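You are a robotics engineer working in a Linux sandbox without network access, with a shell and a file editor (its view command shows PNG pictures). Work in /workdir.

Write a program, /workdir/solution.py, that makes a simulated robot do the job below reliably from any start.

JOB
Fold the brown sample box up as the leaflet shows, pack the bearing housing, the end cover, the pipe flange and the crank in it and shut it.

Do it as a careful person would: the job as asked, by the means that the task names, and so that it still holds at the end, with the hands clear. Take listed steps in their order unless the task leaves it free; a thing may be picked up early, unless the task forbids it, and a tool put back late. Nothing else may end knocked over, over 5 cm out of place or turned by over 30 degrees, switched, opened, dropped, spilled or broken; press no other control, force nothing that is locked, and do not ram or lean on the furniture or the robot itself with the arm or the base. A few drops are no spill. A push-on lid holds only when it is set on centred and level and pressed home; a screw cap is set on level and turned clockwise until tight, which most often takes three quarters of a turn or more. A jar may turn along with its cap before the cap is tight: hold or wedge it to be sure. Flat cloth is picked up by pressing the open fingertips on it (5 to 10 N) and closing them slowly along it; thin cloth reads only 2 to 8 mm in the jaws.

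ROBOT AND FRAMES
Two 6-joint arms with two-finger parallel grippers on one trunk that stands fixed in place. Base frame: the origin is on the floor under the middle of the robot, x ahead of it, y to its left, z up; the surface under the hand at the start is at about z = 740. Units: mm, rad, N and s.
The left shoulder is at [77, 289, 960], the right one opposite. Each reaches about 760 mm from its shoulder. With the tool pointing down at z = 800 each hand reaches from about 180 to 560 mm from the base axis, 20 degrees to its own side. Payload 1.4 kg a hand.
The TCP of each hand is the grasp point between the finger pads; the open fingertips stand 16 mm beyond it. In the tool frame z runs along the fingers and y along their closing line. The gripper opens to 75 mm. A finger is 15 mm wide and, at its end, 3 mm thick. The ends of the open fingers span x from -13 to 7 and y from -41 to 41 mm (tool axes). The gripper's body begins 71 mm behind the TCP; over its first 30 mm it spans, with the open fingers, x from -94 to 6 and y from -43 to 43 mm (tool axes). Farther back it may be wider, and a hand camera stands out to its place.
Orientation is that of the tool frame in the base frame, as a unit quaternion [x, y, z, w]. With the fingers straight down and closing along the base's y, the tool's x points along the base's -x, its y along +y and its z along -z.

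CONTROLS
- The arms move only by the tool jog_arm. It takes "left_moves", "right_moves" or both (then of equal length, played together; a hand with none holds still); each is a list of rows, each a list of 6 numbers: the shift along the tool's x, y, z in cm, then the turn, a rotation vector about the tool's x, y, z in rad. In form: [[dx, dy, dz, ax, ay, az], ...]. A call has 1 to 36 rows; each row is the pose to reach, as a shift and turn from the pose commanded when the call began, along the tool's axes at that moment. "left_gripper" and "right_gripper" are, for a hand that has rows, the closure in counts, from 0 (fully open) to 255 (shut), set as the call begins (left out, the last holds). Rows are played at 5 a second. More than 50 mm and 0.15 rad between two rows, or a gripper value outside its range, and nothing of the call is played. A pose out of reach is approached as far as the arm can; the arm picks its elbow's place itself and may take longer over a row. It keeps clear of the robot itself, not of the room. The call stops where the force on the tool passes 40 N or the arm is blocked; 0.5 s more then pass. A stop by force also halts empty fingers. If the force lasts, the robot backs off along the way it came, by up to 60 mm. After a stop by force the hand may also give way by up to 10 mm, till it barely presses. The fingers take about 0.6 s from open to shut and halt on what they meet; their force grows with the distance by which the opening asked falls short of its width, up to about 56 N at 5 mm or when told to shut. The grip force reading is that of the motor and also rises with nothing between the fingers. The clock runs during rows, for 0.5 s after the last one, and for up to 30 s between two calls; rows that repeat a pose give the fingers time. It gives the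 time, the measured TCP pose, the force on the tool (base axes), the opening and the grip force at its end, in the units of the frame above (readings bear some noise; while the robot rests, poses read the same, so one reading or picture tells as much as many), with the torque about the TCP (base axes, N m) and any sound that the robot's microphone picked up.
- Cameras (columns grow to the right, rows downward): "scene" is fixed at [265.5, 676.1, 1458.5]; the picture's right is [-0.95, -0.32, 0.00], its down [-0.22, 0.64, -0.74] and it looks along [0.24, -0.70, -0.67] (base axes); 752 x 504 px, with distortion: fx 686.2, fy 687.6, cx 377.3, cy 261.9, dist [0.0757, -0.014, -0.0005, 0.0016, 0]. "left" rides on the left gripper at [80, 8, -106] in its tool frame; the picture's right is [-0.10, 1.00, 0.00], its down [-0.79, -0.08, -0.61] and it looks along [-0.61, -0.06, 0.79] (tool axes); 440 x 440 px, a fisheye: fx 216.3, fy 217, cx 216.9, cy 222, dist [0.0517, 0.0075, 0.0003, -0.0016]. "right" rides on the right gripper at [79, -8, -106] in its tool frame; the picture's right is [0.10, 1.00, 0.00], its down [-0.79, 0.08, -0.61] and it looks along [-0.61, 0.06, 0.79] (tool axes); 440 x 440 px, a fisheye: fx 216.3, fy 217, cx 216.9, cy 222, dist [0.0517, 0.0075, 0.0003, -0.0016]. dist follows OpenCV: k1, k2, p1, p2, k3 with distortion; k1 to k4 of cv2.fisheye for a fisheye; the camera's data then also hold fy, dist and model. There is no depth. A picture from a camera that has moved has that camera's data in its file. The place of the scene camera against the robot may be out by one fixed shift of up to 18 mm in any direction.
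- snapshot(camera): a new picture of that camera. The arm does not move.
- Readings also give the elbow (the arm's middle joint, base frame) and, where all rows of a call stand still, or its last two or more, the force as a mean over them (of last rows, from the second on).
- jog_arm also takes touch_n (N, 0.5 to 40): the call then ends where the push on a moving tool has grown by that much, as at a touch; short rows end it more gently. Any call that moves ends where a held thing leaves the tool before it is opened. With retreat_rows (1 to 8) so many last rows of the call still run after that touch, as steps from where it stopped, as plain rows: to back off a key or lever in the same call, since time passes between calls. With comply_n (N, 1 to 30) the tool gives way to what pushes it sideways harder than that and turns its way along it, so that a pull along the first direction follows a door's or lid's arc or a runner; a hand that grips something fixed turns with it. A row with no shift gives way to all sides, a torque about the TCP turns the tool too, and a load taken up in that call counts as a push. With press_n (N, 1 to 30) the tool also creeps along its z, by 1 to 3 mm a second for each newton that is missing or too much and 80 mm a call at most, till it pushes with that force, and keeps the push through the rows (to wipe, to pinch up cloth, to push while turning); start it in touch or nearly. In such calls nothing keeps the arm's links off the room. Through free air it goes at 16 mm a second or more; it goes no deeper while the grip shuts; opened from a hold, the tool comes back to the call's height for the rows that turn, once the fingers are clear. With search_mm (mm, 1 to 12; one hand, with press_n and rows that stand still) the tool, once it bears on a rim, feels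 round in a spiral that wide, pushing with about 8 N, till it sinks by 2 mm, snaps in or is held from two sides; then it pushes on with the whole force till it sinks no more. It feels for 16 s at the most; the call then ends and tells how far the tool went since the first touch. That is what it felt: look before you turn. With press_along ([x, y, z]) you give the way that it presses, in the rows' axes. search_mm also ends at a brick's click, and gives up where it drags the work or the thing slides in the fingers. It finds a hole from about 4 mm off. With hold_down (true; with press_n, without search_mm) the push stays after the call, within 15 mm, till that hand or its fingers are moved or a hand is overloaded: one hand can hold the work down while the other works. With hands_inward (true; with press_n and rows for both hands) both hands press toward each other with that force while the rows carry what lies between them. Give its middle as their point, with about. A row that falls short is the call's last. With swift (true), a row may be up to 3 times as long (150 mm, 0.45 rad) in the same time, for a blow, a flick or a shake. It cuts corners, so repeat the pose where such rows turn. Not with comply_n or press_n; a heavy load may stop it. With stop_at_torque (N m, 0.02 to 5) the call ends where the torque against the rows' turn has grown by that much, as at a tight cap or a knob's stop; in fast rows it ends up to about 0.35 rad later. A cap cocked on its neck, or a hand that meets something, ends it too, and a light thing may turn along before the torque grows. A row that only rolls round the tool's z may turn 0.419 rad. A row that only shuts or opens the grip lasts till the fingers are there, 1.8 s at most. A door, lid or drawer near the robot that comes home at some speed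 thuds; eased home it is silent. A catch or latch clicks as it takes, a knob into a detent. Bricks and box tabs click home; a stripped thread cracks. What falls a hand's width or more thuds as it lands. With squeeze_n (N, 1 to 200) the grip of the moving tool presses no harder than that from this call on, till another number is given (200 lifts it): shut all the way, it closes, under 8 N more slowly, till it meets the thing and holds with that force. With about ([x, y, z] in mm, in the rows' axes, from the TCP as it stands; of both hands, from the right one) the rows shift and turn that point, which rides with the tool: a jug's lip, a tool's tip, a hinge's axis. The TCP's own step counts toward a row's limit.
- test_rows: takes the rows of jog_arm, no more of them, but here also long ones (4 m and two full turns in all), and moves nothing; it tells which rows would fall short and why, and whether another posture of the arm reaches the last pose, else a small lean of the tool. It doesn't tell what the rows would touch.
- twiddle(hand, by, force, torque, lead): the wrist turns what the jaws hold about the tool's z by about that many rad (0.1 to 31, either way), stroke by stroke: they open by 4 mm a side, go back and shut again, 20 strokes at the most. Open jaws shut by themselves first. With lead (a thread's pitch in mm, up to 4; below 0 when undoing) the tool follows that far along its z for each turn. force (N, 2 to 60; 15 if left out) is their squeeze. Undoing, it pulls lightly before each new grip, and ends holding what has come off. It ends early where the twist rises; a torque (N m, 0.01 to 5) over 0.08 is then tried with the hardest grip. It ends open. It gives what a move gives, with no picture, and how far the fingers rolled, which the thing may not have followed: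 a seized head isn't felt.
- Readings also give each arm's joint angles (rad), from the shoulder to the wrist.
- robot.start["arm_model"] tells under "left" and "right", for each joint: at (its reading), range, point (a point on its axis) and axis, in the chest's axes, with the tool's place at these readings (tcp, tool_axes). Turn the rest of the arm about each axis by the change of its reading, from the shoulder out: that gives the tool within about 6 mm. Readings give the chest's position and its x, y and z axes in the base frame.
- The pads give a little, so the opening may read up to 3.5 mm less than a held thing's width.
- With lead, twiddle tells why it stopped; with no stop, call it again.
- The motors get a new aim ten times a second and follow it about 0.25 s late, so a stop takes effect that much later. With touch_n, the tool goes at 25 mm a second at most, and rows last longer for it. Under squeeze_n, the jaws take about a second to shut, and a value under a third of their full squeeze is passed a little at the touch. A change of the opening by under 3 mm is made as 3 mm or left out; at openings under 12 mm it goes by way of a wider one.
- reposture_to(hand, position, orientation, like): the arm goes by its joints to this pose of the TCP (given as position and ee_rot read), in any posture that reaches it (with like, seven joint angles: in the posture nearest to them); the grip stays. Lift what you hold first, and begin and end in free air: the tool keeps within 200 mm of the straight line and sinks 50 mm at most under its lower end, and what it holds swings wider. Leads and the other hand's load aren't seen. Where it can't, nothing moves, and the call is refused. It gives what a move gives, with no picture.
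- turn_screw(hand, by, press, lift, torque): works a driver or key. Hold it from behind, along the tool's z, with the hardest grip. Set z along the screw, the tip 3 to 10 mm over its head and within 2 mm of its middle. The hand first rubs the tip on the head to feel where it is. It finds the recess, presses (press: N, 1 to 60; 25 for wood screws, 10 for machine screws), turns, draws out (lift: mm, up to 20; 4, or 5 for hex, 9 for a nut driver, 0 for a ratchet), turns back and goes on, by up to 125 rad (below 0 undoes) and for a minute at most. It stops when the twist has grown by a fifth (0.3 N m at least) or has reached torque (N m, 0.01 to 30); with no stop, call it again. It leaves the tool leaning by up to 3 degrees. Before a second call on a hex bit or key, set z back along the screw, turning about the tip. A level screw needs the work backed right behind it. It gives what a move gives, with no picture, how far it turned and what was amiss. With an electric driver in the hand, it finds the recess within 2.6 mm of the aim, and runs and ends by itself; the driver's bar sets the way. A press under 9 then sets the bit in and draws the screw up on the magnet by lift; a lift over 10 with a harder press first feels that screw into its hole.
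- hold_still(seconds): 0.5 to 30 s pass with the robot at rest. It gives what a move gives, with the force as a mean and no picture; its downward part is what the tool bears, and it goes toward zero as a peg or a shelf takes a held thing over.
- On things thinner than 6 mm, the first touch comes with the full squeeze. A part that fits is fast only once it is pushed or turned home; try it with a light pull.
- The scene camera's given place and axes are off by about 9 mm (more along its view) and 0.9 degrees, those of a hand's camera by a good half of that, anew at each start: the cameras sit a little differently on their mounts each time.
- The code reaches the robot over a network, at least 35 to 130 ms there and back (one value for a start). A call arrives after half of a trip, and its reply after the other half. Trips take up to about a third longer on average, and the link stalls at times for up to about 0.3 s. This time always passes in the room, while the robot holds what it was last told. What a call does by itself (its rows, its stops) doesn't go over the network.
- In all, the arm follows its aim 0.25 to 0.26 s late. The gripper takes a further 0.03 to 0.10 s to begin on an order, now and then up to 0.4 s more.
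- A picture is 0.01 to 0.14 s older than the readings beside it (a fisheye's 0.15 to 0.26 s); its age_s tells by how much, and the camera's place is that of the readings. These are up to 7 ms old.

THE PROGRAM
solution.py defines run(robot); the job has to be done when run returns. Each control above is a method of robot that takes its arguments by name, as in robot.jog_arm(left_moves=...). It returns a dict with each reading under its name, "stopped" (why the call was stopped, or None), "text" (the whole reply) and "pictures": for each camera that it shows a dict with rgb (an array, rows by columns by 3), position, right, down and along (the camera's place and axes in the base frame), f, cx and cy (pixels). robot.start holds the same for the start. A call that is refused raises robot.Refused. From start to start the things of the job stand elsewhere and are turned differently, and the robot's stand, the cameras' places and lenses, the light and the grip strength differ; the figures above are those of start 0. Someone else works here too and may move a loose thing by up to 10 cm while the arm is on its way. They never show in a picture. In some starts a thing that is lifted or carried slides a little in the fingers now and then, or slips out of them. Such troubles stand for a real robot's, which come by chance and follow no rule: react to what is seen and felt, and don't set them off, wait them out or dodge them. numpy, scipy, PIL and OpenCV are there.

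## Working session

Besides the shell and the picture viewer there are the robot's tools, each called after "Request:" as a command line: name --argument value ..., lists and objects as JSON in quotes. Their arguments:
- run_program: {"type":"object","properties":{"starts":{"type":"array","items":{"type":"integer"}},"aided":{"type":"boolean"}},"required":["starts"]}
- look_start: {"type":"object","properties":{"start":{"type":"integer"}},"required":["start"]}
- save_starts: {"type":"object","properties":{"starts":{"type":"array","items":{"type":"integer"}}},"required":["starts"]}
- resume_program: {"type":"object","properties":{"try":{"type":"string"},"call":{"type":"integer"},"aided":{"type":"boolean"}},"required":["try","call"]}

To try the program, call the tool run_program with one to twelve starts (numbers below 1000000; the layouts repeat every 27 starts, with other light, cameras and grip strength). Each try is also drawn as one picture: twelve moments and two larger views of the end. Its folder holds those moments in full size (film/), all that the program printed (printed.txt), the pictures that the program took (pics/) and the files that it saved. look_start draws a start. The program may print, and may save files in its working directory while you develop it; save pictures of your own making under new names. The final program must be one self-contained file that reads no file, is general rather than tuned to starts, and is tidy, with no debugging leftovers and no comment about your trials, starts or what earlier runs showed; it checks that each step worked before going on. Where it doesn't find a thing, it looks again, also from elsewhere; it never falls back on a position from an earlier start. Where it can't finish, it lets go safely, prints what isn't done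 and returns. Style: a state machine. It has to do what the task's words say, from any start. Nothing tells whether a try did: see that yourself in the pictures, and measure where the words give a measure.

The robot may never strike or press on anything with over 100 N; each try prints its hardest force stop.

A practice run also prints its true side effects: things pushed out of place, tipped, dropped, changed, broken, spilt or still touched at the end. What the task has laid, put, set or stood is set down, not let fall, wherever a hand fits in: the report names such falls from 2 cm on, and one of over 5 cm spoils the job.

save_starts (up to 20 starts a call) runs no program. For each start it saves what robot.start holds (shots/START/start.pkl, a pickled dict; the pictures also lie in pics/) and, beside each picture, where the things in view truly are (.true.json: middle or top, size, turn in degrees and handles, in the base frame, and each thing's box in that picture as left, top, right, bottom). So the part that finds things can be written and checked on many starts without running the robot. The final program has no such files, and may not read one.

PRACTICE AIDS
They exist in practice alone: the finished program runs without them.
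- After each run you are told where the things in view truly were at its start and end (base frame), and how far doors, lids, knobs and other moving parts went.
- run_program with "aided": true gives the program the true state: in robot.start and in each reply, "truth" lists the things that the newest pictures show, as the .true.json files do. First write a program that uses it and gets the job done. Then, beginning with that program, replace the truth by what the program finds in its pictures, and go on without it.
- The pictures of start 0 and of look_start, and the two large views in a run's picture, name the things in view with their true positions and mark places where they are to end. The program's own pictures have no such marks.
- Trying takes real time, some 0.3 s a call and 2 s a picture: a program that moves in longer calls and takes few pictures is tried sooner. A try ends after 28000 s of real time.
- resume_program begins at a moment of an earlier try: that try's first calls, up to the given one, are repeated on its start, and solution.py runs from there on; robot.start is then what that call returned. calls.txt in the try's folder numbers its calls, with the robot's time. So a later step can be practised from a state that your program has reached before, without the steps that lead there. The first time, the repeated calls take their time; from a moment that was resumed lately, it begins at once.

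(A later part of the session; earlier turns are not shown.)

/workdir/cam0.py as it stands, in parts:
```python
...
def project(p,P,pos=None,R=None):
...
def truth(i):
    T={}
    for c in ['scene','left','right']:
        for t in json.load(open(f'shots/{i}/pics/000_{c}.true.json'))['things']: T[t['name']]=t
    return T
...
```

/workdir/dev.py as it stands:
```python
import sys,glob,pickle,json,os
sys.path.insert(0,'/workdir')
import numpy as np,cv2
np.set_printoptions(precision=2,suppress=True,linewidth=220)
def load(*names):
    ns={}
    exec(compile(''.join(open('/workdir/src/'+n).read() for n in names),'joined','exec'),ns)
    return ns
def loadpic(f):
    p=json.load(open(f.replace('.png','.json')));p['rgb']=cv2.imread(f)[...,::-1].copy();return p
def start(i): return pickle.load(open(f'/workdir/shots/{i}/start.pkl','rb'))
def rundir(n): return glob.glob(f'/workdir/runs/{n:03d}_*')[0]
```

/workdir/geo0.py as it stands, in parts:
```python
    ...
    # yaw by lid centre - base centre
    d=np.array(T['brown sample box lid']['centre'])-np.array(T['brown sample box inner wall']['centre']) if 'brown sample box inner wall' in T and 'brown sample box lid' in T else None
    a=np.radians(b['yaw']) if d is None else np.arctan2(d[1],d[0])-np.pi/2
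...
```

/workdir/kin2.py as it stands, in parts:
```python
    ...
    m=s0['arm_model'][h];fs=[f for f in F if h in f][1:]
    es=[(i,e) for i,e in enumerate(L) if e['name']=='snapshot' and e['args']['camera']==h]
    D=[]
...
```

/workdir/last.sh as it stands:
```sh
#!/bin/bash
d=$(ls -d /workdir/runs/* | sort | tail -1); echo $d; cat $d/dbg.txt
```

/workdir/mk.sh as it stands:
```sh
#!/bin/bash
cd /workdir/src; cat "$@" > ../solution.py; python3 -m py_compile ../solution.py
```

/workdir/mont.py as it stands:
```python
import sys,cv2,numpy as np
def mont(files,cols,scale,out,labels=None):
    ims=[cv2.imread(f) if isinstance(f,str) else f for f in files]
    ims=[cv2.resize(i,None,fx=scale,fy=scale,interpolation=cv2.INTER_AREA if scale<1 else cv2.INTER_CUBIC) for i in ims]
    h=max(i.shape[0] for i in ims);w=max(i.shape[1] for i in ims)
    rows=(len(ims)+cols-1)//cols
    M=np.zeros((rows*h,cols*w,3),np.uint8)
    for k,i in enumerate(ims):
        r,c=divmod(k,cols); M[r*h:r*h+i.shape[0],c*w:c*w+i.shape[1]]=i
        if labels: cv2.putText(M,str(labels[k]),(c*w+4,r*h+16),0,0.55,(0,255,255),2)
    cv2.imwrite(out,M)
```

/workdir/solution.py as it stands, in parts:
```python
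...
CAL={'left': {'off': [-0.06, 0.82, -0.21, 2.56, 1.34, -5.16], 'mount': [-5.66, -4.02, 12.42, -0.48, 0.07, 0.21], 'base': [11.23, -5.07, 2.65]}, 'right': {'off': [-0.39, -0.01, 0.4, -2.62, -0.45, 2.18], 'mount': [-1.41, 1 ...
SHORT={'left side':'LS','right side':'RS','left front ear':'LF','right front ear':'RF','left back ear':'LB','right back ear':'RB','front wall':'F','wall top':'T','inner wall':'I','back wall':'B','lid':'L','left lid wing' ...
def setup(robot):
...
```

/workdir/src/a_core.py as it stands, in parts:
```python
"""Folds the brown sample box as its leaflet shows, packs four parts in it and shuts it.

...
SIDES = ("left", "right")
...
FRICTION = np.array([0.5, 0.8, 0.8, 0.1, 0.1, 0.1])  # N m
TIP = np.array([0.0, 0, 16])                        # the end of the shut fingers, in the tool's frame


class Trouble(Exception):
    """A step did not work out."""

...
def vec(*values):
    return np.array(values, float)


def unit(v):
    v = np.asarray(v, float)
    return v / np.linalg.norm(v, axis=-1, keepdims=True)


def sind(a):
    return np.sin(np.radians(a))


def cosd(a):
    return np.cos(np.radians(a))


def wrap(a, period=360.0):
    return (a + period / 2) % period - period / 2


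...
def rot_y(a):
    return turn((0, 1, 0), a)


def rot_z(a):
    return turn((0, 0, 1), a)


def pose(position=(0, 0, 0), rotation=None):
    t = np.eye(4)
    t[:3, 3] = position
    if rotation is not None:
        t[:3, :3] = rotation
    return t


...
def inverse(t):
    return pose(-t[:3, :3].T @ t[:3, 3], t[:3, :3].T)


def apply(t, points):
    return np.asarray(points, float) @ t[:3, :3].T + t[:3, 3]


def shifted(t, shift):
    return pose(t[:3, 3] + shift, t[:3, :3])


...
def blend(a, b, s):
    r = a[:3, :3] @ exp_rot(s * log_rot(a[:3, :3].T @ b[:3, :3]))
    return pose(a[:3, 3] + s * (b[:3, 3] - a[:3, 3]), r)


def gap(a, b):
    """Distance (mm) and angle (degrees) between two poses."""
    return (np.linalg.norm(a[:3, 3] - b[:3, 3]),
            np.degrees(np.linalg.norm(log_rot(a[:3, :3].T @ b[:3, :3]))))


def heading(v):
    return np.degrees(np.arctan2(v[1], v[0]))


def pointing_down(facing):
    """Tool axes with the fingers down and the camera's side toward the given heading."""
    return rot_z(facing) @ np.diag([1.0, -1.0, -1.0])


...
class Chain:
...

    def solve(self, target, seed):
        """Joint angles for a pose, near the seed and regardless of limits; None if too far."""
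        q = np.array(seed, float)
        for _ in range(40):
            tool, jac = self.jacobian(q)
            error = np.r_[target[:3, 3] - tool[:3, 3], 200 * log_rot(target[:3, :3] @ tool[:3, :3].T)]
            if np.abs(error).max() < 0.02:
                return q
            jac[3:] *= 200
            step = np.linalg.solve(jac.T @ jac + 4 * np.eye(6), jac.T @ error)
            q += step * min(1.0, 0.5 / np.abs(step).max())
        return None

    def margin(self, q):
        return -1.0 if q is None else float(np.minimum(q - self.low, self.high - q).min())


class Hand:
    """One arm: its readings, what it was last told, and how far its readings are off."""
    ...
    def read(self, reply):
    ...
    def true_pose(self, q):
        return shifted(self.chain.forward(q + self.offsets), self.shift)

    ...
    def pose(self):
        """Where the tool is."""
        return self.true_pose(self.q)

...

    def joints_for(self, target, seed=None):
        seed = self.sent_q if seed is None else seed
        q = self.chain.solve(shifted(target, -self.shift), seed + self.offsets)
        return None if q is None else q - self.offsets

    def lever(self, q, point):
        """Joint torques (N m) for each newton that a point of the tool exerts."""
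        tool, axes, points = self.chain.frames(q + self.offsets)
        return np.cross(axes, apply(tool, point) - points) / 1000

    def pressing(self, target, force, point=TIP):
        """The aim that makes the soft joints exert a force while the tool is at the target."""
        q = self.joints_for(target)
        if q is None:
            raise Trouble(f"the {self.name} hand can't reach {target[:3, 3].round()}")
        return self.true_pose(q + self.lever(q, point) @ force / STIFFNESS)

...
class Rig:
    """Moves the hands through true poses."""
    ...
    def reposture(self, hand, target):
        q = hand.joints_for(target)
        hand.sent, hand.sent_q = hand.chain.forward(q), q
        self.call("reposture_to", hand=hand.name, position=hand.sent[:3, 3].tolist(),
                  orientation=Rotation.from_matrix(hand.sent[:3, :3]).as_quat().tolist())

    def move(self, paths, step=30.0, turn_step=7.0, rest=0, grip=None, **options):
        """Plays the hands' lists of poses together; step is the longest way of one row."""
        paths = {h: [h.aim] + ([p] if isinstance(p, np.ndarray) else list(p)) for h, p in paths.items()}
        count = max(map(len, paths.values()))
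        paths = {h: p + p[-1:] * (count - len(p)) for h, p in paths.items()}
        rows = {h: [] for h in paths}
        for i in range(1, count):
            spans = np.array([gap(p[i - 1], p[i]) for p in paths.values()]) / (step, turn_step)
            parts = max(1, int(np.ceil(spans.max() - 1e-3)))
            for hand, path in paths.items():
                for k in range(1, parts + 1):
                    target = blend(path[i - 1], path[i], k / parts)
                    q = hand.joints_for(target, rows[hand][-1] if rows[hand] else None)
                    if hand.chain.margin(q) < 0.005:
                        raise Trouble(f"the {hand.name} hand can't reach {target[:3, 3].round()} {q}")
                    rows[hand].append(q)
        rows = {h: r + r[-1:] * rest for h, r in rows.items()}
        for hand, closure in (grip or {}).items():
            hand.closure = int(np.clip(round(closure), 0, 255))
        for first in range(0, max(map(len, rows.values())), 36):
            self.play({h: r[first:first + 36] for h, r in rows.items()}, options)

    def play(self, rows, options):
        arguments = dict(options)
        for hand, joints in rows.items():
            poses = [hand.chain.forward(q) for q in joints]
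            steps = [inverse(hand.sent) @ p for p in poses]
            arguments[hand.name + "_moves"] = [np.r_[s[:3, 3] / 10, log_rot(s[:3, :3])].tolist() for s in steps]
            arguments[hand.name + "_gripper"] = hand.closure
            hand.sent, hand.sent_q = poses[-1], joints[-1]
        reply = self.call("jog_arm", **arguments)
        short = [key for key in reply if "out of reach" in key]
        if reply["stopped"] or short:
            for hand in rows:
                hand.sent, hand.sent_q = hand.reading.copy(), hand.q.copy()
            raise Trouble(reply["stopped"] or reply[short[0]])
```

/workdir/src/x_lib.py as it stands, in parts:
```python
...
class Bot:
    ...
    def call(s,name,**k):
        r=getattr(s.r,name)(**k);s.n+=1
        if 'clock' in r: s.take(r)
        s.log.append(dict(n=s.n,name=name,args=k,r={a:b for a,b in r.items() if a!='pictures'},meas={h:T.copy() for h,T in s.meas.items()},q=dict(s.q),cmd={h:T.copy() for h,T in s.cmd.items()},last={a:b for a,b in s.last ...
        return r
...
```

```bash
cd /workdir
cat > geo1.py <<'EOF'
from cam0 import *
from dev import *
from mont import mont
ims=[]
for i in range(27):
    p=loadpic(f'shots/{i}/pics/000_scene.png');s=0.25
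    xs=np.arange(950,0,-1/s);ys=np.arange(750,-750,-1/s)
    Y,X=np.meshgrid(ys,xs);P=np.stack([X,Y,X*0+740],-1)
    uv=project(p,P).astype(np.float32)
    im=cv2.remap(p['rgb'][...,::-1].copy(),uv[...,0],uv[...,1],cv2.INTER_LINEAR)
    px=lambda x,y:(int((750-y)*s),int((950-x)*s))
    for x in (200,300,600,700): cv2.line(im,px(x,750),px(x,700),(0,255,0),1);cv2.line(im,px(x,-750),px(x,-700),(0,255,0),1)
    cv2.circle(im,px(400,0),int(250*s),(0,255,255),1)
    T=truth(i)
    for n in ('bearing housing','end cover','pipe flange','crank'):
        if n in T: cv2.circle(im,px(*T[n]['centre'][:2]),7,(0,0,255),1)
    ims.append(im)
mont(ims[:15],4,1,'v/m1.png',list(range(15)));mont(ims[15:],4,1,'v/m2.png',list(range(15,27)))
EOF
python3 geo1.py
```

```text
(no output)
```

View /workdir/v/m1.png

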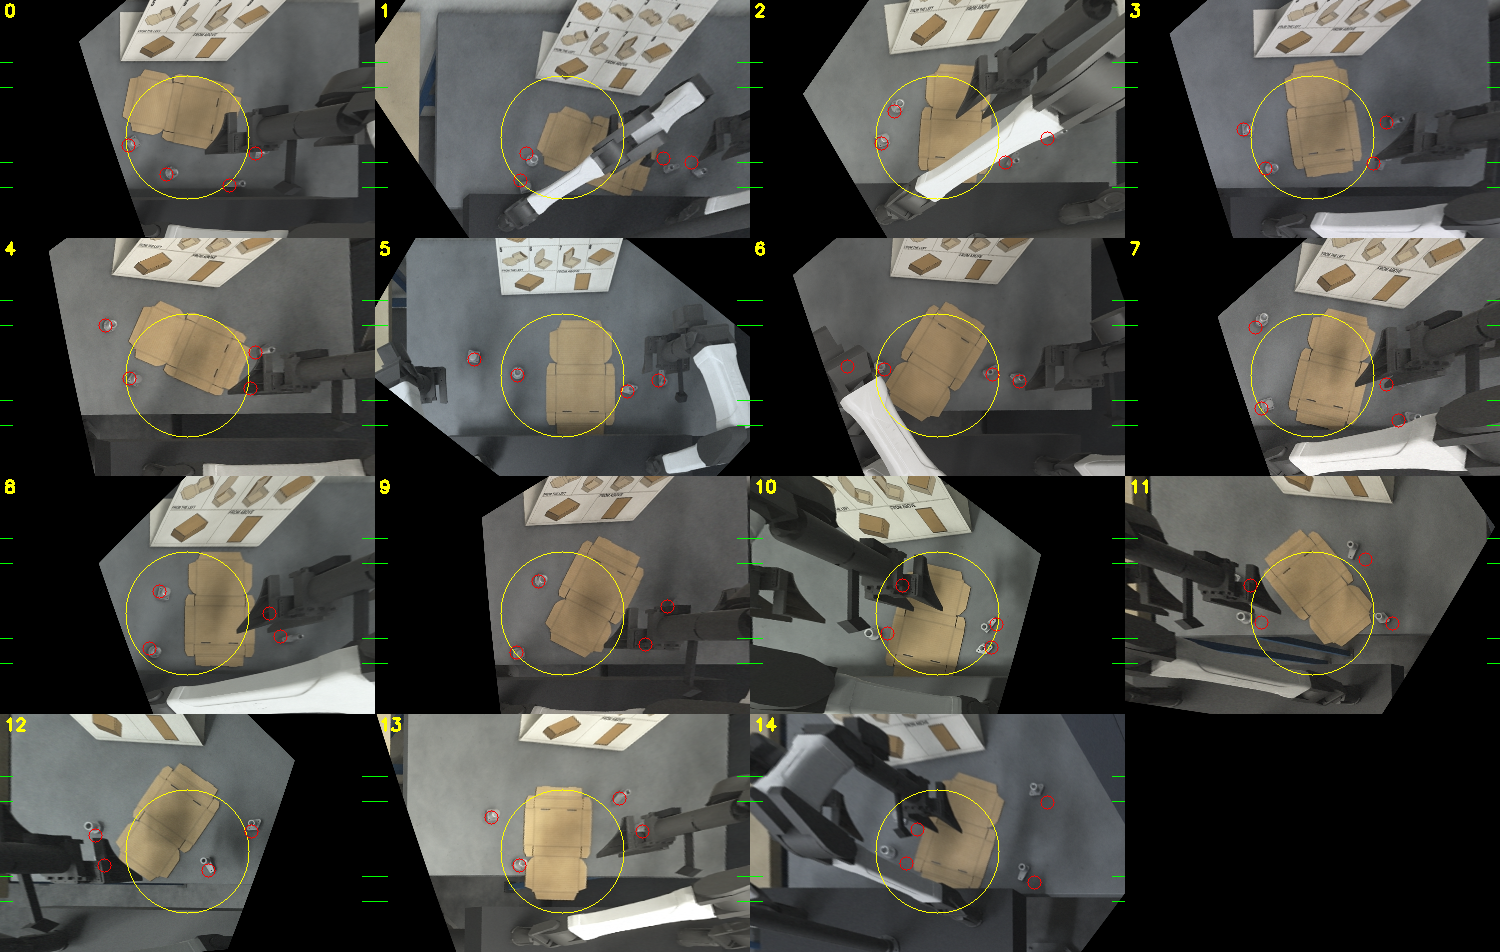

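View /workdir/v/m2.png

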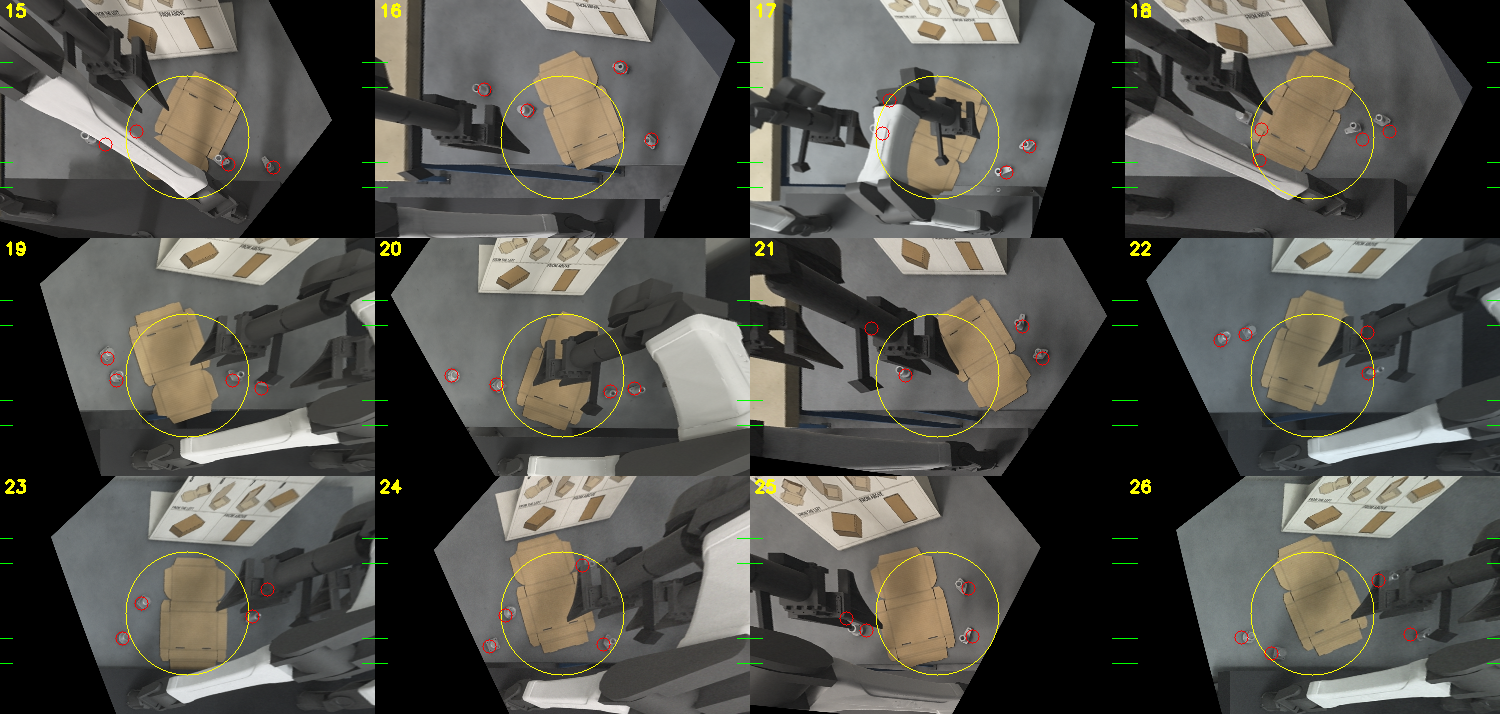

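```bash
cd /workdir; python3 - <<'EOF'
from dev import *
ns=load('a_core.py');globals().update(ns)
s=start(3)
for n in SIDES:
    h=Hand(n,s);c=h.chain
    print(np.degrees(c.low),np.degrees(c.high),np.degrees(c.at));print(c.points);print(c.axes);print(c.tool)
EOF
```

```text
[-148.  -88.    2.  -88.    2. -118.] [173. 118. 175.  88. 178. 118.] [39.87  8.63 86.53 84.53 90.81 39.85]
[[  60.   300.1  919.2]
 [  75.3  287.3  960.1]
 [ 105.7  261.9 1221.1]
 [ 297.2  102.  1258.9]
 [ 327.8   76.5 1185.1]
 [ 297.9  102.  1149.6]]
[[ 0.    0.   -1.  ]
 [ 0.64  0.77  0.  ]
 [ 0.64  0.77  0.  ]
 [ 0.64  0.77  0.  ]
 [ 0.77 -0.64  0.01]
 [-0.01 -0.01  1.  ]]
[[  -1.      0.      0.01  255.7 ]
 [   0.      1.      0.01  103.  ]
 [  -0.01    0.01   -1.   1018.  ]
 [   0.      0.      0.      1.  ]]
[-148.  -88.    2.  -88.    2. -118.] [173. 118. 175.  88. 178. 118.] [29.49 13.35 90.19 76.65 89.73 29.58]
[[  60.  -299.9  919.2]
 [  77.4 -290.   960.1]
 [ 130.5 -260.  1217. ]
 [ 350.  -135.9 1217.9]
 [ 384.2 -116.6 1143.8]
 [ 349.6 -135.9 1108.6]]
[[ 0.    0.    1.  ]
 [-0.49  0.87  0.  ]
 [-0.49  0.87  0.  ]
 [-0.49  0.87  0.  ]
 [-0.87 -0.49  0.  ]
 [-0.01  0.   -1.  ]]
[[  -1.      0.     -0.01  305.  ]
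 [   0.      1.      0.   -135.5 ]
 [   0.01    0.     -1.    977.9 ]
 [   0.      0.      0.      1.  ]]
```

```bash
cd /workdir; python3 - <<'EOF'
s=open('src/a_core.py').read()
s=s.replace('''    def joints_for(self, target, seed=None):
        seed = self.sent_q if seed is None else seed
        q = self.chain.solve(shifted(target, -self.shift), seed + self.offsets)
        return None if q is None else q - self.offsets
''','''    def joints_for(self, target, seed=None):
        seed = self.chain.guess(target) if seed is None else seed + self.offsets
        q = self.chain.solve(shifted(target, -self.shift), seed)
        return None if q is None else q - self.offsets

    def ease(self, targets):
        """How far (rad) the joints stay from their limits at all of these poses."""
        return min(self.chain.margin(self.joints_for(t)) for t in targets)
''')
s=s.replace('''    def solve(self, target, seed):''','''    def guess(self, target):
        """Rough joint angles for a pose with the fingers more or less down."""
        def bearings(tool):
            wrist = apply(tool, WRIST) - self.shoulder
            return heading(wrist), wrap(heading(tool[:3, 0]) - heading(-wrist))
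        q = self.at.copy()
        q[1:5] = 0.7, 1.4, 1.0, np.pi / 2
        swing, roll = np.radians(np.subtract(bearings(target), bearings(self.tool)))
        q[0] += swing * np.sign(self.axes[0, 2])
        q[5] += roll * np.sign(self.axes[5, 2])
        return q

    def solve(self, target, seed):''')
s=s.replace('''TIP = np.array([0.0, 0, 16])                        # the end of the shut fingers, in the tool's frame
''','''TIP = np.array([0.0, 0, 16])                        # the end of the shut fingers, in the tool's frame
WRIST = np.array([-44.0, 0, -167])                  # where the last two joints' axes meet
SPAN = 75.0                                         # the widest opening
TABLE = 740.0
''')
i=s.index('    def move(self')
s=s[:i]+'''    def travel(self, targets, height=110.0, **options):
        """Takes hands to their targets by way of a height above the table, swinging the joints."""
        paths = {}
        for hand, target in targets.items():
            ends = [shifted(t, (0, 0, max(0.0, TABLE + height - apply(t, TIP)[2]))) for t in (hand.aim, target)]
            first, last = hand.joints_for(ends[0], hand.sent_q), hand.joints_for(ends[1])
            if first is None or hand.chain.margin(last) < 0:
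                raise Trouble(f"the {hand.name} hand can't get to {target[:3, 3].round()}")
            paths[hand] = ends, first, last
        count = max(int(np.abs(last - first).max() / 0.13) + 2 for _, first, last in paths.values())
        self.move({h: [h.true_pose(q) for q in np.linspace(first, last, count)] + [targets[h]]
                   for h, (_, first, last) in paths.items()}, step=45, turn_step=8.3, **options)

    def move(self, paths, step=30.0, turn_step=7.0, rest=0, grip=None, **options):
        """Plays the hands' lists of poses together; step is the longest way of one row."""
        paths = {h: [h.aim] + ([p] if isinstance(p, np.ndarray) else list(p)) for h, p in paths.items()}
        count = max(map(len, paths.values()))
        paths = {h: p + p[-1:] * (count - len(p)) for h, p in paths.items()}
        rows = {h: [h.sent_q] for h in paths}
        for i in range(1, count):
            spans = np.array([gap(p[i - 1], p[i]) for p in paths.values()]) / (step, turn_step)
            parts = int(np.ceil(spans.max() - 1e-2))
            for hand, path in paths.items():
                for k in range(1, parts + 1):
                    target = blend(path[i - 1], path[i], k / parts)
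                    q = hand.joints_for(target, rows[hand][-1])
                    if hand.chain.margin(q) < 0.005:
                        raise Trouble(f"the {hand.name} hand can't reach {target[:3, 3].round()}")
                    rows[hand].append(q)
        rows = {h: (r[1:] or r) + r[-1:] * rest for h, r in rows.items()}
        for hand, opening in (grip or {}).items():
            hand.closure = int(np.clip(round(255 * (1 - opening / SPAN)), 0, 255))
        for first in range(0, max(map(len, rows.values())), 36):
            self.play({h: r[first:first + 36] for h, r in rows.items()}, options)

'''+s[s.index('    def play(self'):]
open('src/a_core.py','w').write(s)
EOF
cat > src/b_box.py <<'EOF'


# ---------------------------------------------------------------- the box

CARD = 2.8


class Panel:
    """A piece of the flat blank (x to the box's right, y toward its lid) and the crease it turns about."""

    def __init__(self, parent, outline, crease=(0, 0), inward=0, width=0.0, length=0.0):
        self.parent, self.width, self.length = parent, width, length
        self.outline = np.array(outline, float)
        self.hinge = pose((*crease, CARD / 2), rot_z(inward))

    def mirrored(self):
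        return Panel(self.parent.replace("left", "right"), self.outline[::-1] * (-1, 1),
                     self.hinge[:2, 3] * (-1, 1), 180 - heading(self.hinge[:, 0]), self.width, self.length)


def symmetric(half):
    return half + [(-x, y) for x, y in half[::-1]]


PANELS = {
    "base": Panel(None, symmetric([(96.5, -76.5), (96.5, 76.5)])),
    "left side": Panel("base", [(-96.5, -73), (-96.5, 73), (-135.3, 73), (-135.3, -73)], (-96.5, 0), 0, 38.8, 146),
    "left front ear": Panel("left side", [(-100, -73.1), (-133.7, -73.1), (-133.7, -104), (-124, -123.4),
                                          (-100, -123.4)], (-117, -73.1), 90, 50.3, 34),
    "left back ear": Panel("left side", [(-100, 73.1), (-100, 120.3), (-124, 120.3), (-133.6, 100),
                                         (-133.6, 73.1)], (-117, 73.1), -90, 47.2, 34),
    "front wall": Panel("base", symmetric([(97.7, -115.6), (97.7, -76.5)]), (0, -76.5), 90, 39.1, 195),
    "wall top": Panel("front wall", symmetric([(93.5, -122.5), (93.5, -115.6)]), (0, -115.6), 90, 6.9, 187),
    "inner wall": Panel("wall top", symmetric([(36, -159.2), (36, -162.2), (70.5, -162.2), (70.5, -159.2),
                                               (90.7, -159.2), (90.7, -122.5)]), (0, -122.5), 90, 36.7, 181),
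    "back wall": Panel("base", symmetric([(97, 76.5), (97, 115.6)]), (0, 76.5), -90, 39.1, 194),
    "lid": Panel("back wall", symmetric([(92.5, 115.6), (92.5, 258.8)]), (0, 115.6), -90, 143.2, 185),
    "left wing": Panel("lid", [(-92.1, 121.5), (-92.1, 252.5), (-123.3, 240.5), (-123.3, 157), (-115, 141),
                               (-107, 130), (-100, 124)], (-92.1, 197), 0, 31.2, 131),
    "flap": Panel("lid", symmetric([(87, 258.8), (76, 291.7)]), (0, 258.8), -90, 32.9, 174),
}
PANELS.update({name.replace("left", "right"): panel.mirrored() for name, panel in PANELS.items() if "left" in name})


def crease_moment(angle):
    """What a new crease resists with when it is bent that far, in N mm for each mm of its length."""
    return np.interp(angle, (0, 21, 90, 180), (0, 0.55, 1.0, 1.25))


def springback(peak):
    """Where a crease comes to rest after it was bent that far."""
    return np.interp(peak, (21, 88, 180), (0, 50, 107))


class Box:
    """Where the box lies and how far its creases are folded."""

    def __init__(self, place, angles=None):
        self.place = place
        self.angles = dict.fromkeys(PANELS, 0.0) | (angles or {})

    def bent(self, angles):
        return Box(self.place, self.angles | angles)

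    def hinge(self, name):
        """The frame of a crease: x toward the parent panel, y along the crease, z off the inner face."""
        return self.frame(PANELS[name].parent) @ PANELS[name].hinge

    def leaf(self, name):
        """The crease's frame as it turns with its panel, which lies along -x."""
        return self.hinge(name) @ pose(rotation=rot_y(self.angles[name]))

    def frame(self, name):
        """Carries points of the flat blank to where this panel has them now."""
        return self.place if name == "base" else self.leaf(name) @ inverse(PANELS[name].hinge)

    def point(self, x, y, z=0.0):
        return apply(self.place, (x, y, z))
EOF
cat > src/c_ops.py <<'EOF'


# ---------------------------------------------------------------- folding

def across(frame, point, lean, way, offset=TIP):
    """The tool closing across a crease, with its offset at a point of the crease's frame.

    A positive lean turns it the way the panel folds. With way 1 the tool's y points to the parent panel."""
    r = rot_y(lean) @ pointing_down(90 * way)
    return frame @ pose(np.asarray(point, float) - r @ offset, r)


def fingertip(way, opening, back=0.0):
    """The inner edge of a finger's end (way 1: the finger on the tool's +y), or of its pad further back."""
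    return vec(0, way * opening / 2, TIP[2] - back)


def best_way(hand, frame, points):
    """Which way round the hand gets more easily to these (point, lean) pairs."""
    return max((1, -1), key=lambda way: hand.ease([across(frame, p, lean, way) for p, lean in points]))


class Folder:
    def __init__(self, rig, box):
        self.rig, self.box = rig, box

    def hold(self, hand, point, force=15.0, facing=None):
        """Pins the card to the table with the shut fingers."""
        outward = heading(point - hand.chain.shoulder)
        r = pointing_down(outward + 180 if facing is None else facing)
        target = pose(point - r @ TIP, r)
        self.rig.travel({hand: shifted(target, (0, 0, 20))}, grip={hand: 0})
        self.rig.move({hand: [target, hand.pressing(target, vec(0, 0, -force))]}, step=12)

    def lift(self, hand, name, along=0.0, roll=34.0):
        """Pinches a flat panel between its edge and its crease and tips it up."""
        rig, frame = self.rig, self.box.hinge(name)
        width = PANELS[name].width * cosd(self.box.angles[name])
        heel = vec(4, along, CARD / 2)
        way = best_way(hand, frame, [(heel, 0), (heel, roll)])
        level = -np.degrees(CARD / (width + 4)) - 1

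        def at(lean, opening, force, rise=0.0):
            finger = fingertip(way, opening)
            return hand.pressing(across(frame, heel + (0, 0, rise), lean, way, finger), vec(0, 0, -force), finger)

        wide = width + 11
        rig.travel({hand: at(level, wide, 0, 25)}, grip={hand: wide}, squeeze_n=200)
        rig.move({hand: [at(level, wide, 0, 5), at(level, wide, 3), at(level, wide, 10)]}, step=12)
        rig.move({hand: at(level, wide - 6, 10)}, grip={hand: wide - 22}, rest=3, squeeze_n=6)
        width = hand.width
        rig.move({hand: at(level, width, 19)}, step=12)
        rig.move({hand: hand.aim}, grip={hand: width - 9}, squeeze_n=16)
        REP(hand, 'pinched')
        rig.move({hand: at(roll, width - 4, 19)}, step=45, turn_step=6)
        REP(hand, 'rolled')
        rig.move({hand: at(roll, width - 4, 4)}, step=20)
        rig.move({hand: [at(roll - 8, width + 10, 3), at(roll / 2, width + 16, 0, 8), at(0, wide, 0, 40)]},
                 grip={hand: width + 16}, squeeze_n=200)
        REP(hand, 'lifted')

    def sweep(self, hand, name, stages, along=0.0, lean=(-30.0, -30.0), opening=24.0):
        """Gets a finger behind a panel that stands off the table and pushes it through these stages."""
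        rig, box = self.rig, self.box
        chain = list(stages[-1])
        frame = box.hinge(chain[0])
        local = inverse(frame)
        width = PANELS[name].width
        begin = {key: box.angles[key] for key in chain}
        keys = [begin] + [s for s in stages if sum(s.values()) > sum(begin.values())]
        states = [begin]
        for a, b in zip(keys, keys[1:]):
            count = int(np.ceil(sum(abs(b[k] - a[k]) for k in chain) / 9))
            states += [{k: a[k] + (b[k] - a[k]) * i / count for k in chain} for i in range(1, count + 1)]
        edge = apply(local @ box.leaf(name), (-width, along, -CARD / 2))
        depth = float(np.clip((edge[2] + CARD / 2 - 2) / cosd(lean[0]), 2, 10))
        last = apply(local @ box.bent(states[-1]).leaf(name), (-width, along, 0))
        way = best_way(hand, frame, [(edge, lean[0]), (last, lean[1])])
        total = sum(states[-1].values())

        def contact(state):
            bent = box.bent(state)
            slope = sum(state.values())
            tilt = np.interp(slope, (100, max(total, 101)), lean)
            on_edge = slope < 90 + tilt
            finger = fingertip(-way, opening, depth if on_edge else 0)
            point = apply(local @ bent.leaf(name), (-width + (0 if on_edge else depth), along, -CARD / 2))
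            arms = np.array([point - (local @ bent.hinge(k))[:3, 3] for k in chain])
            moments = [crease_moment(state[k]) * PANELS[k].length * min(1, (state[k] - begin[k]) / 25 + (k != chain[0]))
                       for k in chain]
            push = np.linalg.lstsq(np.c_[arms[:, 2], -arms[:, 0]], moments, rcond=0.1)[0]
            force = vec(push[0], 0, push[1]) + 1.5 * on_edge * vec(cosd(slope), 0, -sind(slope))
            return across(frame, point, tilt, way, finger), frame[:3, :3] @ force, finger

        first = contact(begin)[0]
        outside = shifted(first, frame[:3, 0] * -10)
        rig.travel({hand: shifted(outside, (0, 0, 25))}, grip={hand: opening})
        rig.move({hand: outside}, step=10)
        REP(hand, 'outside', contact(begin)[2])
        path = [hand.pressing(*contact(s)) for s in states]
        for i in range(0, len(path), STRIDE):
            rig.move({hand: path[i:i + STRIDE]}, step=9)
            s = states[min(i + STRIDE, len(path)) - 1]
            REP(hand, 'sweep ' + ' '.join(f'{v:.0f}' for v in s.values()), contact(s)[2], contact(s)[0])
        rest = {k: springback(v) for k, v in states[-1].items()}
        back = [{k: v + (rest[k] - 8 - v) * s for k, v in states[-1].items()} for s in np.linspace(0.2, 1, 5)]
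        rig.move({hand: [hand.pressing(t, f * (1 - s), p) for s, (t, f, p) in zip(np.linspace(0.2, 1, 5), map(contact, back))]}, step=15)
        rig.move({hand: shifted(hand.aim, frame[:3, :3] @ vec(-12, 0, 35))})
        REP(hand, 'swept')

    def tuck_ear(self, hand, name, peak=148.0):
        """Sweeps an ear of a raised side in with the shut, upright fingers."""
        box = self.box
        angles = np.linspace(box.angles[name] - 15, peak, 15)
        leaves = [box.bent({name: a}).leaf(name) for a in angles]
        top = np.sign(leaves[0][2, 1])
        final = heading(leaves[-1][:, 2])

        def path(facing):
            r = pointing_down(facing)
            poses = []
            for leaf in leaves:
                normal = unit(leaf[:3, 2] * (1, 1, 0))
                seen = r.T @ normal
                bulk = max(7 * seen[0], -14 * seen[0]) + 6 * abs(seen[1])
                point = apply(leaf, (-30, 16 * top, -CARD / 2)) - bulk * normal - (0, 0, 14)
                poses.append(pose(point - r @ TIP, r))
            return poses

        poses = max((path(final + turned) for turned in (0, 90, -90)), key=lambda p: min(0.3, hand.ease(p[::7])))
        self.rig.travel({hand: shifted(poses[0], (0, 0, 35))}, grip={hand: 0}, height=70)
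        self.rig.move({hand: poses}, step=12, rest=1)
        REP(hand, 'ear', TIP, poses[-1])
        self.rig.move({hand: poses[-2:-8:-1] + [shifted(poses[-7], (0, 0, 35))]}, step=15)
        REP(hand, 'ear done')
EOF
cat > src/x_dev.py <<'EOF'

import pickle, traceback
np.set_printoptions(precision=1,suppress=True,linewidth=220)
LOG=[];OUT=open('dbg.txt','w');G={}
def P(*a): print(*a,file=OUT);OUT.flush()
_call=Rig.call
def tname(n): return n.replace('brown sample box','').replace('lid wing','wing').replace('lid flap','flap').strip() or 'box'
def call(self,control,**k):
    r=_call(self,control,**k)
    self.truth=getattr(self,'truth',{})
    if 'truth' in r: self.fresh={tname(t['name']):t for t in r['truth']};self.truth.update(self.fresh)
    self.last=r if 'clock' in r else getattr(self,'last',None)
    for key,v in r.items():
        if ('sound' in key or 'heard' in key or 'microphone' in key) and v: P('   SOUND',key,v)
    LOG.append(dict(name=control,args=k,r={a:b for a,b in r.items() if a!='pictures'},q={h.name:h.q.copy() for h in self.hands.values()},sent={h.name:h.sent_q.copy() for h in self.hands.values()},travel={h.name:h.travel.copy() for h in self.hands.values()}))
    return r
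Rig.call=call
CAL={'left': {'off': [-0.06, 0.82, -0.21, 2.56, 1.34, -5.16], 'mount': [-5.66, -4.02, 12.42, -0.48, 0.07, 0.21], 'base': [11.23, -5.07, 2.65]}, 'right': {'off': [-0.39, -0.01, 0.4, -2.62, -0.45, 2.18], 'mount': [-1.41, 1.44, 3.64, -0.18, -0.31, 0.05], 'base': [-8.04, -2.2, 0.85]}}
SHORT={'left side':'LS','right side':'RS','left front ear':'LF','right front ear':'RF','left back ear':'LB','right back ear':'RB','front wall':'F','wall top':'T','inner wall':'I','back wall':'B','lid':'L','left wing':'LW','right wing':'RW','flap':'FL'}
def setup(robot):
    g=Rig(robot);g.truth={};G['g']=g
    for h in g.hands.values():
        h.offsets=np.radians(CAL[h.name]['off']);h.shift=np.array(CAL[h.name]['base'])
        g.reposture(h,shifted(h.pose,(0,0,1)))
    return g
def snap(g,c='scene'): return g.call('snapshot',camera=c)
def truebox(g):
    b=g.truth['box'];A=[(0,0)];Bp=[b['centre'][:2]]
    for n,p in PANELS.items():
        if n in g.fresh and p.parent=='base': A.append(p.hinge[:2,3]);Bp.append(g.fresh[n]['pivot'][:2])
    A,Bp=np.array(A,float),np.array(Bp,float);yaw=b['yaw']
    if len(A)>2:
        a,c=A-A.mean(0),Bp-Bp.mean(0);yaw=np.degrees(np.arctan2((a[:,0]*c[:,1]-a[:,1]*c[:,0]).sum(),(a*c).sum()))
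    r=rot_z(yaw);o=Bp.mean(0)-r[:2,:2]@A.mean(0)
    return Box(pose((*o,740),r),{n:g.truth[n]['now'] for n in SHORT if n in g.truth})
SEEN={}
def REP(h,tag,off=TIP,want=None):
    g=G['g'];B=truebox(g).place;Bi=inverse(B);b=g.truth['box']
    ch=[n for n,t in g.fresh.items() if n in SHORT and abs(t['now']-SEEN.get(n,0))>0.9]
    a=' '.join(f"{SHORT[n]}={g.fresh[n]['now']:.0f}" for n in ch)
    for n in ch: SEEN[n]=g.fresh[n]['now']
    p=apply(Bi@h.pose,off);e='' if want is None else f"err{p-apply(Bi@want,off)}"
    P(len(LOG),tag,h.name[0],p.round(0),e,'F',(Bi[:3,:3]@h.push(off)),f"w{h.width:.0f} g{g.last[h.name+'_finger_force']:.0f}",'|',a,'|',B[:2,3].round(0),f"{heading(B[:,0]):.1f}",b['tilt'] or '')
def run(robot):
    try: experiment(robot)
    except Exception: P(traceback.format_exc())
    pickle.dump(LOG,open('log.pkl','wb'))
def park(g,*hs):
    g.travel({h:pose((300,h.sign*260,740+150),pointing_down(180)) for h in hs})
def look(g,f,*cams):
    for c in cams or ('scene',): snap(g,c)
    f.box=truebox(g)
STRIDE=3
EOF
cat > src/e1.py <<'EOF'
def experiment(robot):
    g=setup(robot);L,R=g.left,g.right
    f=Folder(g,None);park(g,L,R);look(g,f,'scene','left','right')
    for h,o,side in ((L,R,'left'),(R,L,'right')):
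        n=side+' side'
        f.lift(h,n,along=-30*h.sign);look(g,f,side)
        f.hold(o,f.box.point(55*h.sign,0,CARD));look(g,f,side)
        f.sweep(h,n,[{n:139}]);look(g,f,side)
        for e in (' front ear',' back ear'):
            f.tuck_ear(h,side+e);look(g,f,side)
        park(g,L,R);look(g,f,'scene')
EOF
./mk.sh a_core.py b_box.py c_ops.py x_dev.py e1.py
```

```text
(no output)
```

Request:
run_program --starts '[3]' --aided true

```text
start 3: the program ran to its end; ended at 56 s after 33 calls; force stops 0; side effects: sb is still touched; picture: runs/015_start3/film.png
truly, at the start (base frame, mm): brown sample box middle [411.0, -25.0, 741.0], turned -83.0 degrees; bearing housing middle [277.0, 190.0, 751.0], turned -87.0 degrees; brown sample box inside top [413.0, -25.0, 743.0], turned -83.0 degrees; end cover middle [433.0, 278.0, 751.0], turned 3.0 degrees; pipe flange middle [459.0, -294.0, 752.0], turned -11.0 degrees; crank middle [296.0, -242.0, 751.0], turned 163.0 degrees; brown sample box right front ear middle [330.0, -153.0, 741.0], turned to 0.0 degrees (shut 90.0, open 0.0); brown sample box wall top middle [293.0, -40.0, 741.0], turned to 0.0 degrees (shut 90.0, open 0.0); brown sample box inner wall middle [271.0, -43.0, 741.0], turned to 0.0 degrees (shut 90.0, open 0.0); brown sample box front wall middle [316.0, -38.0, 741.0], turned to -0.0 degrees (shut 90.0, open 0.0); brown sample box right side middle [426.0, -140.0, 741.0], turned to 0.0 degrees (shut 90.0, open 0.0); brown sample box left front ear middle [299.0, 77.0, 741.0], turned to 0.0 degrees (shut 90.0, open 0.0); brown sample box left side middle [396.0, 90.0, 741.0], turned to 0.0 degrees (shut 90.0, open 0.0); brown sample box right back ear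 middle [521.0, -127.0, 741.0], turned to 0.0 degrees (shut 90.0, open 0.0); brown sample box back wall middle [507.0, -12.0, 741.0], turned to -0.0 degrees (shut 90.0, open 0.0); brown sample box left back ear middle [491.0, 102.0, 741.0], turned to 0.0 degrees (shut 90.0, open 0.0)
truly, at the end (base frame, mm): brown sample box middle [412.0, -36.0, 741.0], turned -82.0 degrees; bearing housing middle [277.0, 190.0, 751.0], turned -87.0 degrees; brown sample box inside top [414.0, -35.0, 743.0], turned -82.0 degrees; end cover middle [433.0, 278.0, 751.0], turned 3.0 degrees; pipe flange middle [459.0, -294.0, 752.0], turned -11.0 degrees; crank middle [296.0, -242.0, 751.0], turned 163.0 degrees; brown sample box right side middle [428.0, -151.0, 742.0], turned to 0.4 degrees (shut 90.0, open 0.0); brown sample box left side middle [396.0, 77.0, 752.0], turned to 31.2 degrees (shut 90.0, open 0.0); brown sample box left front ear middle [300.0, 62.0, 754.0], turned to 5.9 degrees (shut 90.0, open 0.0); brown sample box back wall middle [507.0, -22.0, 741.0], turned to 0.1 degrees (shut 90.0, open 0.0); brown sample box front wall middle [317.0, -49.0, 742.0], turned to 0.0 degrees (shut 90.0, open 0.0); brown sample box right back ear middle [522.0, -137.0, 742.0], turned to 0.2 degrees (shut 90.0, open 0.0); brown sample box right front ear middle [331.0, -164.0, 742.0], turned to 0.0 degrees (shut 90.0, open 0.0); brown sample box wall top middle [294.0, -52.0, 742.0], turned to -0.0 degrees (shut 90.0, open 0.0); brown sample box inner wall middle [272.0, -55.0, 742.0], turned to -0.0 degrees (shut 90.0, open 0.0); brown sample box left back ear middle [491.0, 89.0, 752.0], turned to 0.0 degrees (shut 90.0, open 0.0)
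truly, parts that move: brown sample box right front ear turns from 90 (shut) to 0 (open) degrees: 0 at the start, 0 to 0 on the way, 0 at the end; brown sample box wall top turns from 90 (shut) to 0 (open) degrees: 0 at the start, 0 to 0 on the way, -0 at the end; brown sample box inner wall turns from 90 (shut) to 0 (open) degrees: 0 at the start, 0 to 0 on the way, -0 at the end; brown sample box front wall turns from 90 (shut) to 0 (open) degrees: -0 at the start, -0 to 0.1 on the way, 0 at the end; brown sample box right side turns from 90 (shut) to 0 (open) degrees: 0 at the start, 0 to 0.4 on the way, 0.4 at the end; brown sample box left front ear turns from 90 (shut) to 0 (open) degrees: 0 at the start, 0 to 5.9 on the way, 5.9 at the end; brown sample box left side turns from 90 (shut) to 0 (open) degrees: 0 at the start, 0 to 63.6 on the way, 31.2 at the end; brown sample box right back ear turns from 90 (shut) to 0 (open) degrees: 0 at the start, 0 to 0.2 on the way, 0.2 at the end
```

```bash
cd /workdir; ./last.sh
```

```text
/workdir/runs/015_start3
11 pinched l [-117.  -29.   -1.]  F [ -0.6  -0.4 -19.1] w36 g15 |  | [411. -23.] -82.6 
12 rolled l [-111.  -30.    9.]  F [  0.2   0.2 -16.9] w35 g15 | LS=38 | [411. -23.] -82.5 
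14 lifted l [-122.  -29.   41.]  F [-0.  -0.   1.2] w53 g0 | LS=15 | [411. -29.] -82.2 
20 outside l [-143.    1.   12.]  F [ 0.  -0.1 -0. ] w24 g0 |  | [411. -29.] -82.2 
21 sweep 33 l [-132.    0.   17.] err[-1.8  0.4 -3.8] F [ 1.5 -0.4  1.8] w24 g1 | LS=22 | [411. -29.] -82.2 
22 sweep 59 l [-127.    0.   26.] err[-9.1  0.2 -8.5] F [ 4.2 -0.6  2.4] w24 g2 | LS=35 | [411. -29.] -82.2 
23 sweep 86 l [-113.   -0.   24.] err[-9.3 -0.6 -6.3] F [ 6.  -0.5  1.4] w24 g3 | LS=53 | [411. -32.] -82.0 
24 sweep 112 l [-105.    0.   24.] err[-12.6  -0.5  -4.8] F [ 7.3 -0.6 -2.1] w24 g3 | LS=64 | [412. -34.] -82.0 
25 sweep 139 l [-101.   -1.    9.] err[-18.5  -1.9 -12.7] F [ 6.1 -0.8 -2.1] w24 g2 | LS=60 | [412. -36.] -82.0 
27 swept l [-115.   -3.   67.]  F [-1.1  0.1  1.9] w24 g0 | LS=31 | [412. -36.] -82.2 
30 ear l [-116.  -57.   21.] err[-1.  -2.7  0.1] F [ 0.   0.6 -0.5] w0 g40 | LF=6 | [412. -36.] -82.2 
31 ear done l [-113.  -92.   64.]  F [-0.2  0.   0.8] w0 g40 |  | [412. -36.] -82.2 
Traceback (most recent call last):
  File "solution.py", line 581, in run
    try: experiment(robot)
         ~~~~~~~~~~^^^^^^^
  File "solution.py", line 599, in experiment
    f.tuck_ear(h,side+e);look(g,f,side)
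    ~~~~~~~~~~^^^^^^^^^^
  File "solution.py", line 532, in tuck_ear
    self.rig.travel({hand: shifted(poses[0], (0, 0, 35))}, grip={hand: 0}, height=70)
    ~~~~~~~~~~~~~~~^^^^^^^^^^^^^^^^^^^^^^^^^^^^^^^^^^^^^^^^^^^^^^^^^^^^^^^^^^^^^^^^^^
  File "solution.py", line 285, in travel
    self.move({h: [h.true_pose(q) for q in np.linspace(first, last, count)] + [targets[h]]
    ~~~~~~~~~^^^^^^^^^^^^^^^^^^^^^^^^^^^^^^^^^^^^^^^^^^^^^^^^^^^^^^^^^^^^^^^^^^^^^^^^^^^^^
  File "solution.py", line 308, in move
    self.play({h: r[first:first + 36] for h, r in rows.items()}, options)
    ~~~~~~~~~^^^^^^^^^^^^^^^^^^^^^^^^^^^^^^^^^^^^^^^^^^^^^^^^^^^^^^^^^^^^
  File "solution.py", line 323, in play
    raise Trouble(reply["stopped"] or reply[short[0]])
<run_path>.Trouble: row 8 (row 8: the arm would meet the other arm; short by 12.0 mm and 0.105 rad)
```

```bash
cd /workdir; python3 - <<'EOF'
s=open('src/c_ops.py').read()
a=s.index('    def hold(');b=s.index('    def lift(')
s=s[:a]+'''    def hold(self, hand, point, toward, force=22.0):
        """Pins the card to the table with the shut fingers, their flat side toward the other hand's work."""
        frame = pose(point, rot_z(heading(toward)))
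        target = across(frame, (0, 0, 0), -8, best_way(hand, frame, [((0, 0, 0), -8)]))
        self.rig.travel({hand: shifted(target, (0, 0, 20))}, grip={hand: 0})
        self.rig.move({hand: [target, hand.pressing(target, vec(0, 0, -force))]}, step=14)

'''+s[b:]
a=s.index('    def sweep(');b=s.index('    def tuck_ear(')
s=s[:a]+'''    def sweep(self, hand, name, stages, along=0.0, lean=(-30.0, -30.0), opening=24.0):
        """Gets a finger behind a panel that stands off the table and pushes it through these stages."""
        rig, box = self.rig, self.box
        chain = list(stages[-1])
        frame = box.hinge(chain[0])
        local, axes = inverse(frame), frame[:3, :3]
        width = PANELS[name].width
        begin = np.array([box.angles[k] for k in chain])
        keys = np.array([begin] + [v for v in ([s[k] for k in chain] for s in stages) if sum(v) > begin.sum()])
        slopes = keys.sum(1)
        edge = apply(local @ box.leaf(name), (-width, along, -CARD / 2))
        depth = float(np.clip((edge[2] + CARD / 2 - 2) / cosd(lean[0]), 2, 9))

        def state(slope):
            return {k: np.interp(slope, slopes, keys[:, i]) for i, k in enumerate(chain)}

        def contact(slope, angles=None):
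            """The tool's pose, the force that it takes and the finger's point of contact."""
            angles = angles or state(slope)
            bent = box.bent(angles)
            tilt = np.interp(slope, (100, max(slopes[-1], 101)), lean)
            on_edge = slope < 90 + tilt
            finger = fingertip(-way, opening, depth if on_edge else 0)
            point = apply(local @ bent.leaf(name), (-width + (0 if on_edge else depth), along, -CARD / 2))
            arms = np.array([point - (local @ bent.hinge(k))[:3, 3] for k in chain])
            moments = [crease_moment(angles[k]) * PANELS[k].length for k in chain]
            push = np.linalg.lstsq(np.c_[arms[:, 2], -arms[:, 0]], moments, rcond=0.1)[0]
            force = vec(push[0], 0, push[1]) + 1.5 * on_edge * vec(cosd(slope), 0, -sind(slope))
            return across(frame, point, tilt, way, finger), axes @ force, finger

        last = apply(local @ box.bent(state(slopes[-1])).leaf(name), (-width, along, 0))
        way = best_way(hand, frame, [(edge, lean[0]), (last, lean[1])])
        marks = np.arange(slopes[0], slopes[-1] + 1.5, 3)
        track = np.array([apply(contact(s)[0], fingertip(-way, opening)) for s in marks])
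        outside = shifted(contact(slopes[0])[0], -10 * axes[:, 0])
        rig.travel({hand: shifted(outside, (0, 0, 25))}, grip={hand: opening})
        rig.move({hand: outside}, step=10)
        REP(hand, 'outside')
        slope, extra, final = slopes[0], 0.0, 0
        for _ in range(len(marks) // 4 + 3):
            goal = min(slope + 24, slopes[-1])
            path = []
            for s in np.linspace(slope, goal, 4)[1:]:
                target, force, finger = contact(s)
                i = min(int((s - slopes[0]) / 3), len(track) - 2)
                forward = unit(track[i + 1] - track[i])
                drag = vec(0, 0, 1.5 * np.clip(3 * forward[2], -1, 1))
                path.append(hand.pressing(target, force + drag + extra * forward, finger))
            rig.move({hand: path}, step=12)
            REP(hand, f'sweep {goal:.0f} extra {extra:.1f}', finger, target)
            slope = marks[np.argmin(np.linalg.norm(track - apply(hand.pose, fingertip(-way, opening)), axis=1))]
            extra = float(np.clip(extra + 0.1 * (goal - slope), -3, 5))
            final += goal == slopes[-1]
            if slope > slopes[-1] - 3 or final == 3:
                break
        peak = state(slope)
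        path = []
        for s in np.linspace(0.2, 1, 5):
            angles = {k: v + (springback(v) - 6 - v) * s for k, v in peak.items()}
            target, force, finger = contact(sum(angles.values()), angles)
            path.append(hand.pressing(target, force * (1 - s), finger))
        rig.move({hand: path + [shifted(path[-1], axes @ vec(-12, 0, 35))]}, step=15)
        REP(hand, 'swept')

'''+s[b:]
open('src/c_ops.py','w').write(s)
EOF
cat > src/e1.py <<'EOF'
def experiment(robot):
    g=setup(robot);L,R=g.left,g.right
    f=Folder(g,None);park(g,L,R);look(g,f,'scene','left','right')
    for h,o,side in ((L,R,'left'),(R,L,'right')):
        n=side+' side'
        f.lift(h,n,along=-30*h.sign);look(g,f,side)
        f.hold(o,f.box.point(72*h.sign,0,CARD),f.box.place[:3,0]*-h.sign);look(g,f,side)
        f.sweep(h,n,[{n:139}]);look(g,f,side)
        for e in (' front ear',' back ear'):
            f.tuck_ear(h,side+e);look(g,f,side)
        park(g,L,R);look(g,f,'scene')
EOF
./mk.sh a_core.py b_box.py c_ops.py x_dev.py e1.py
```

```text
(no output)
```

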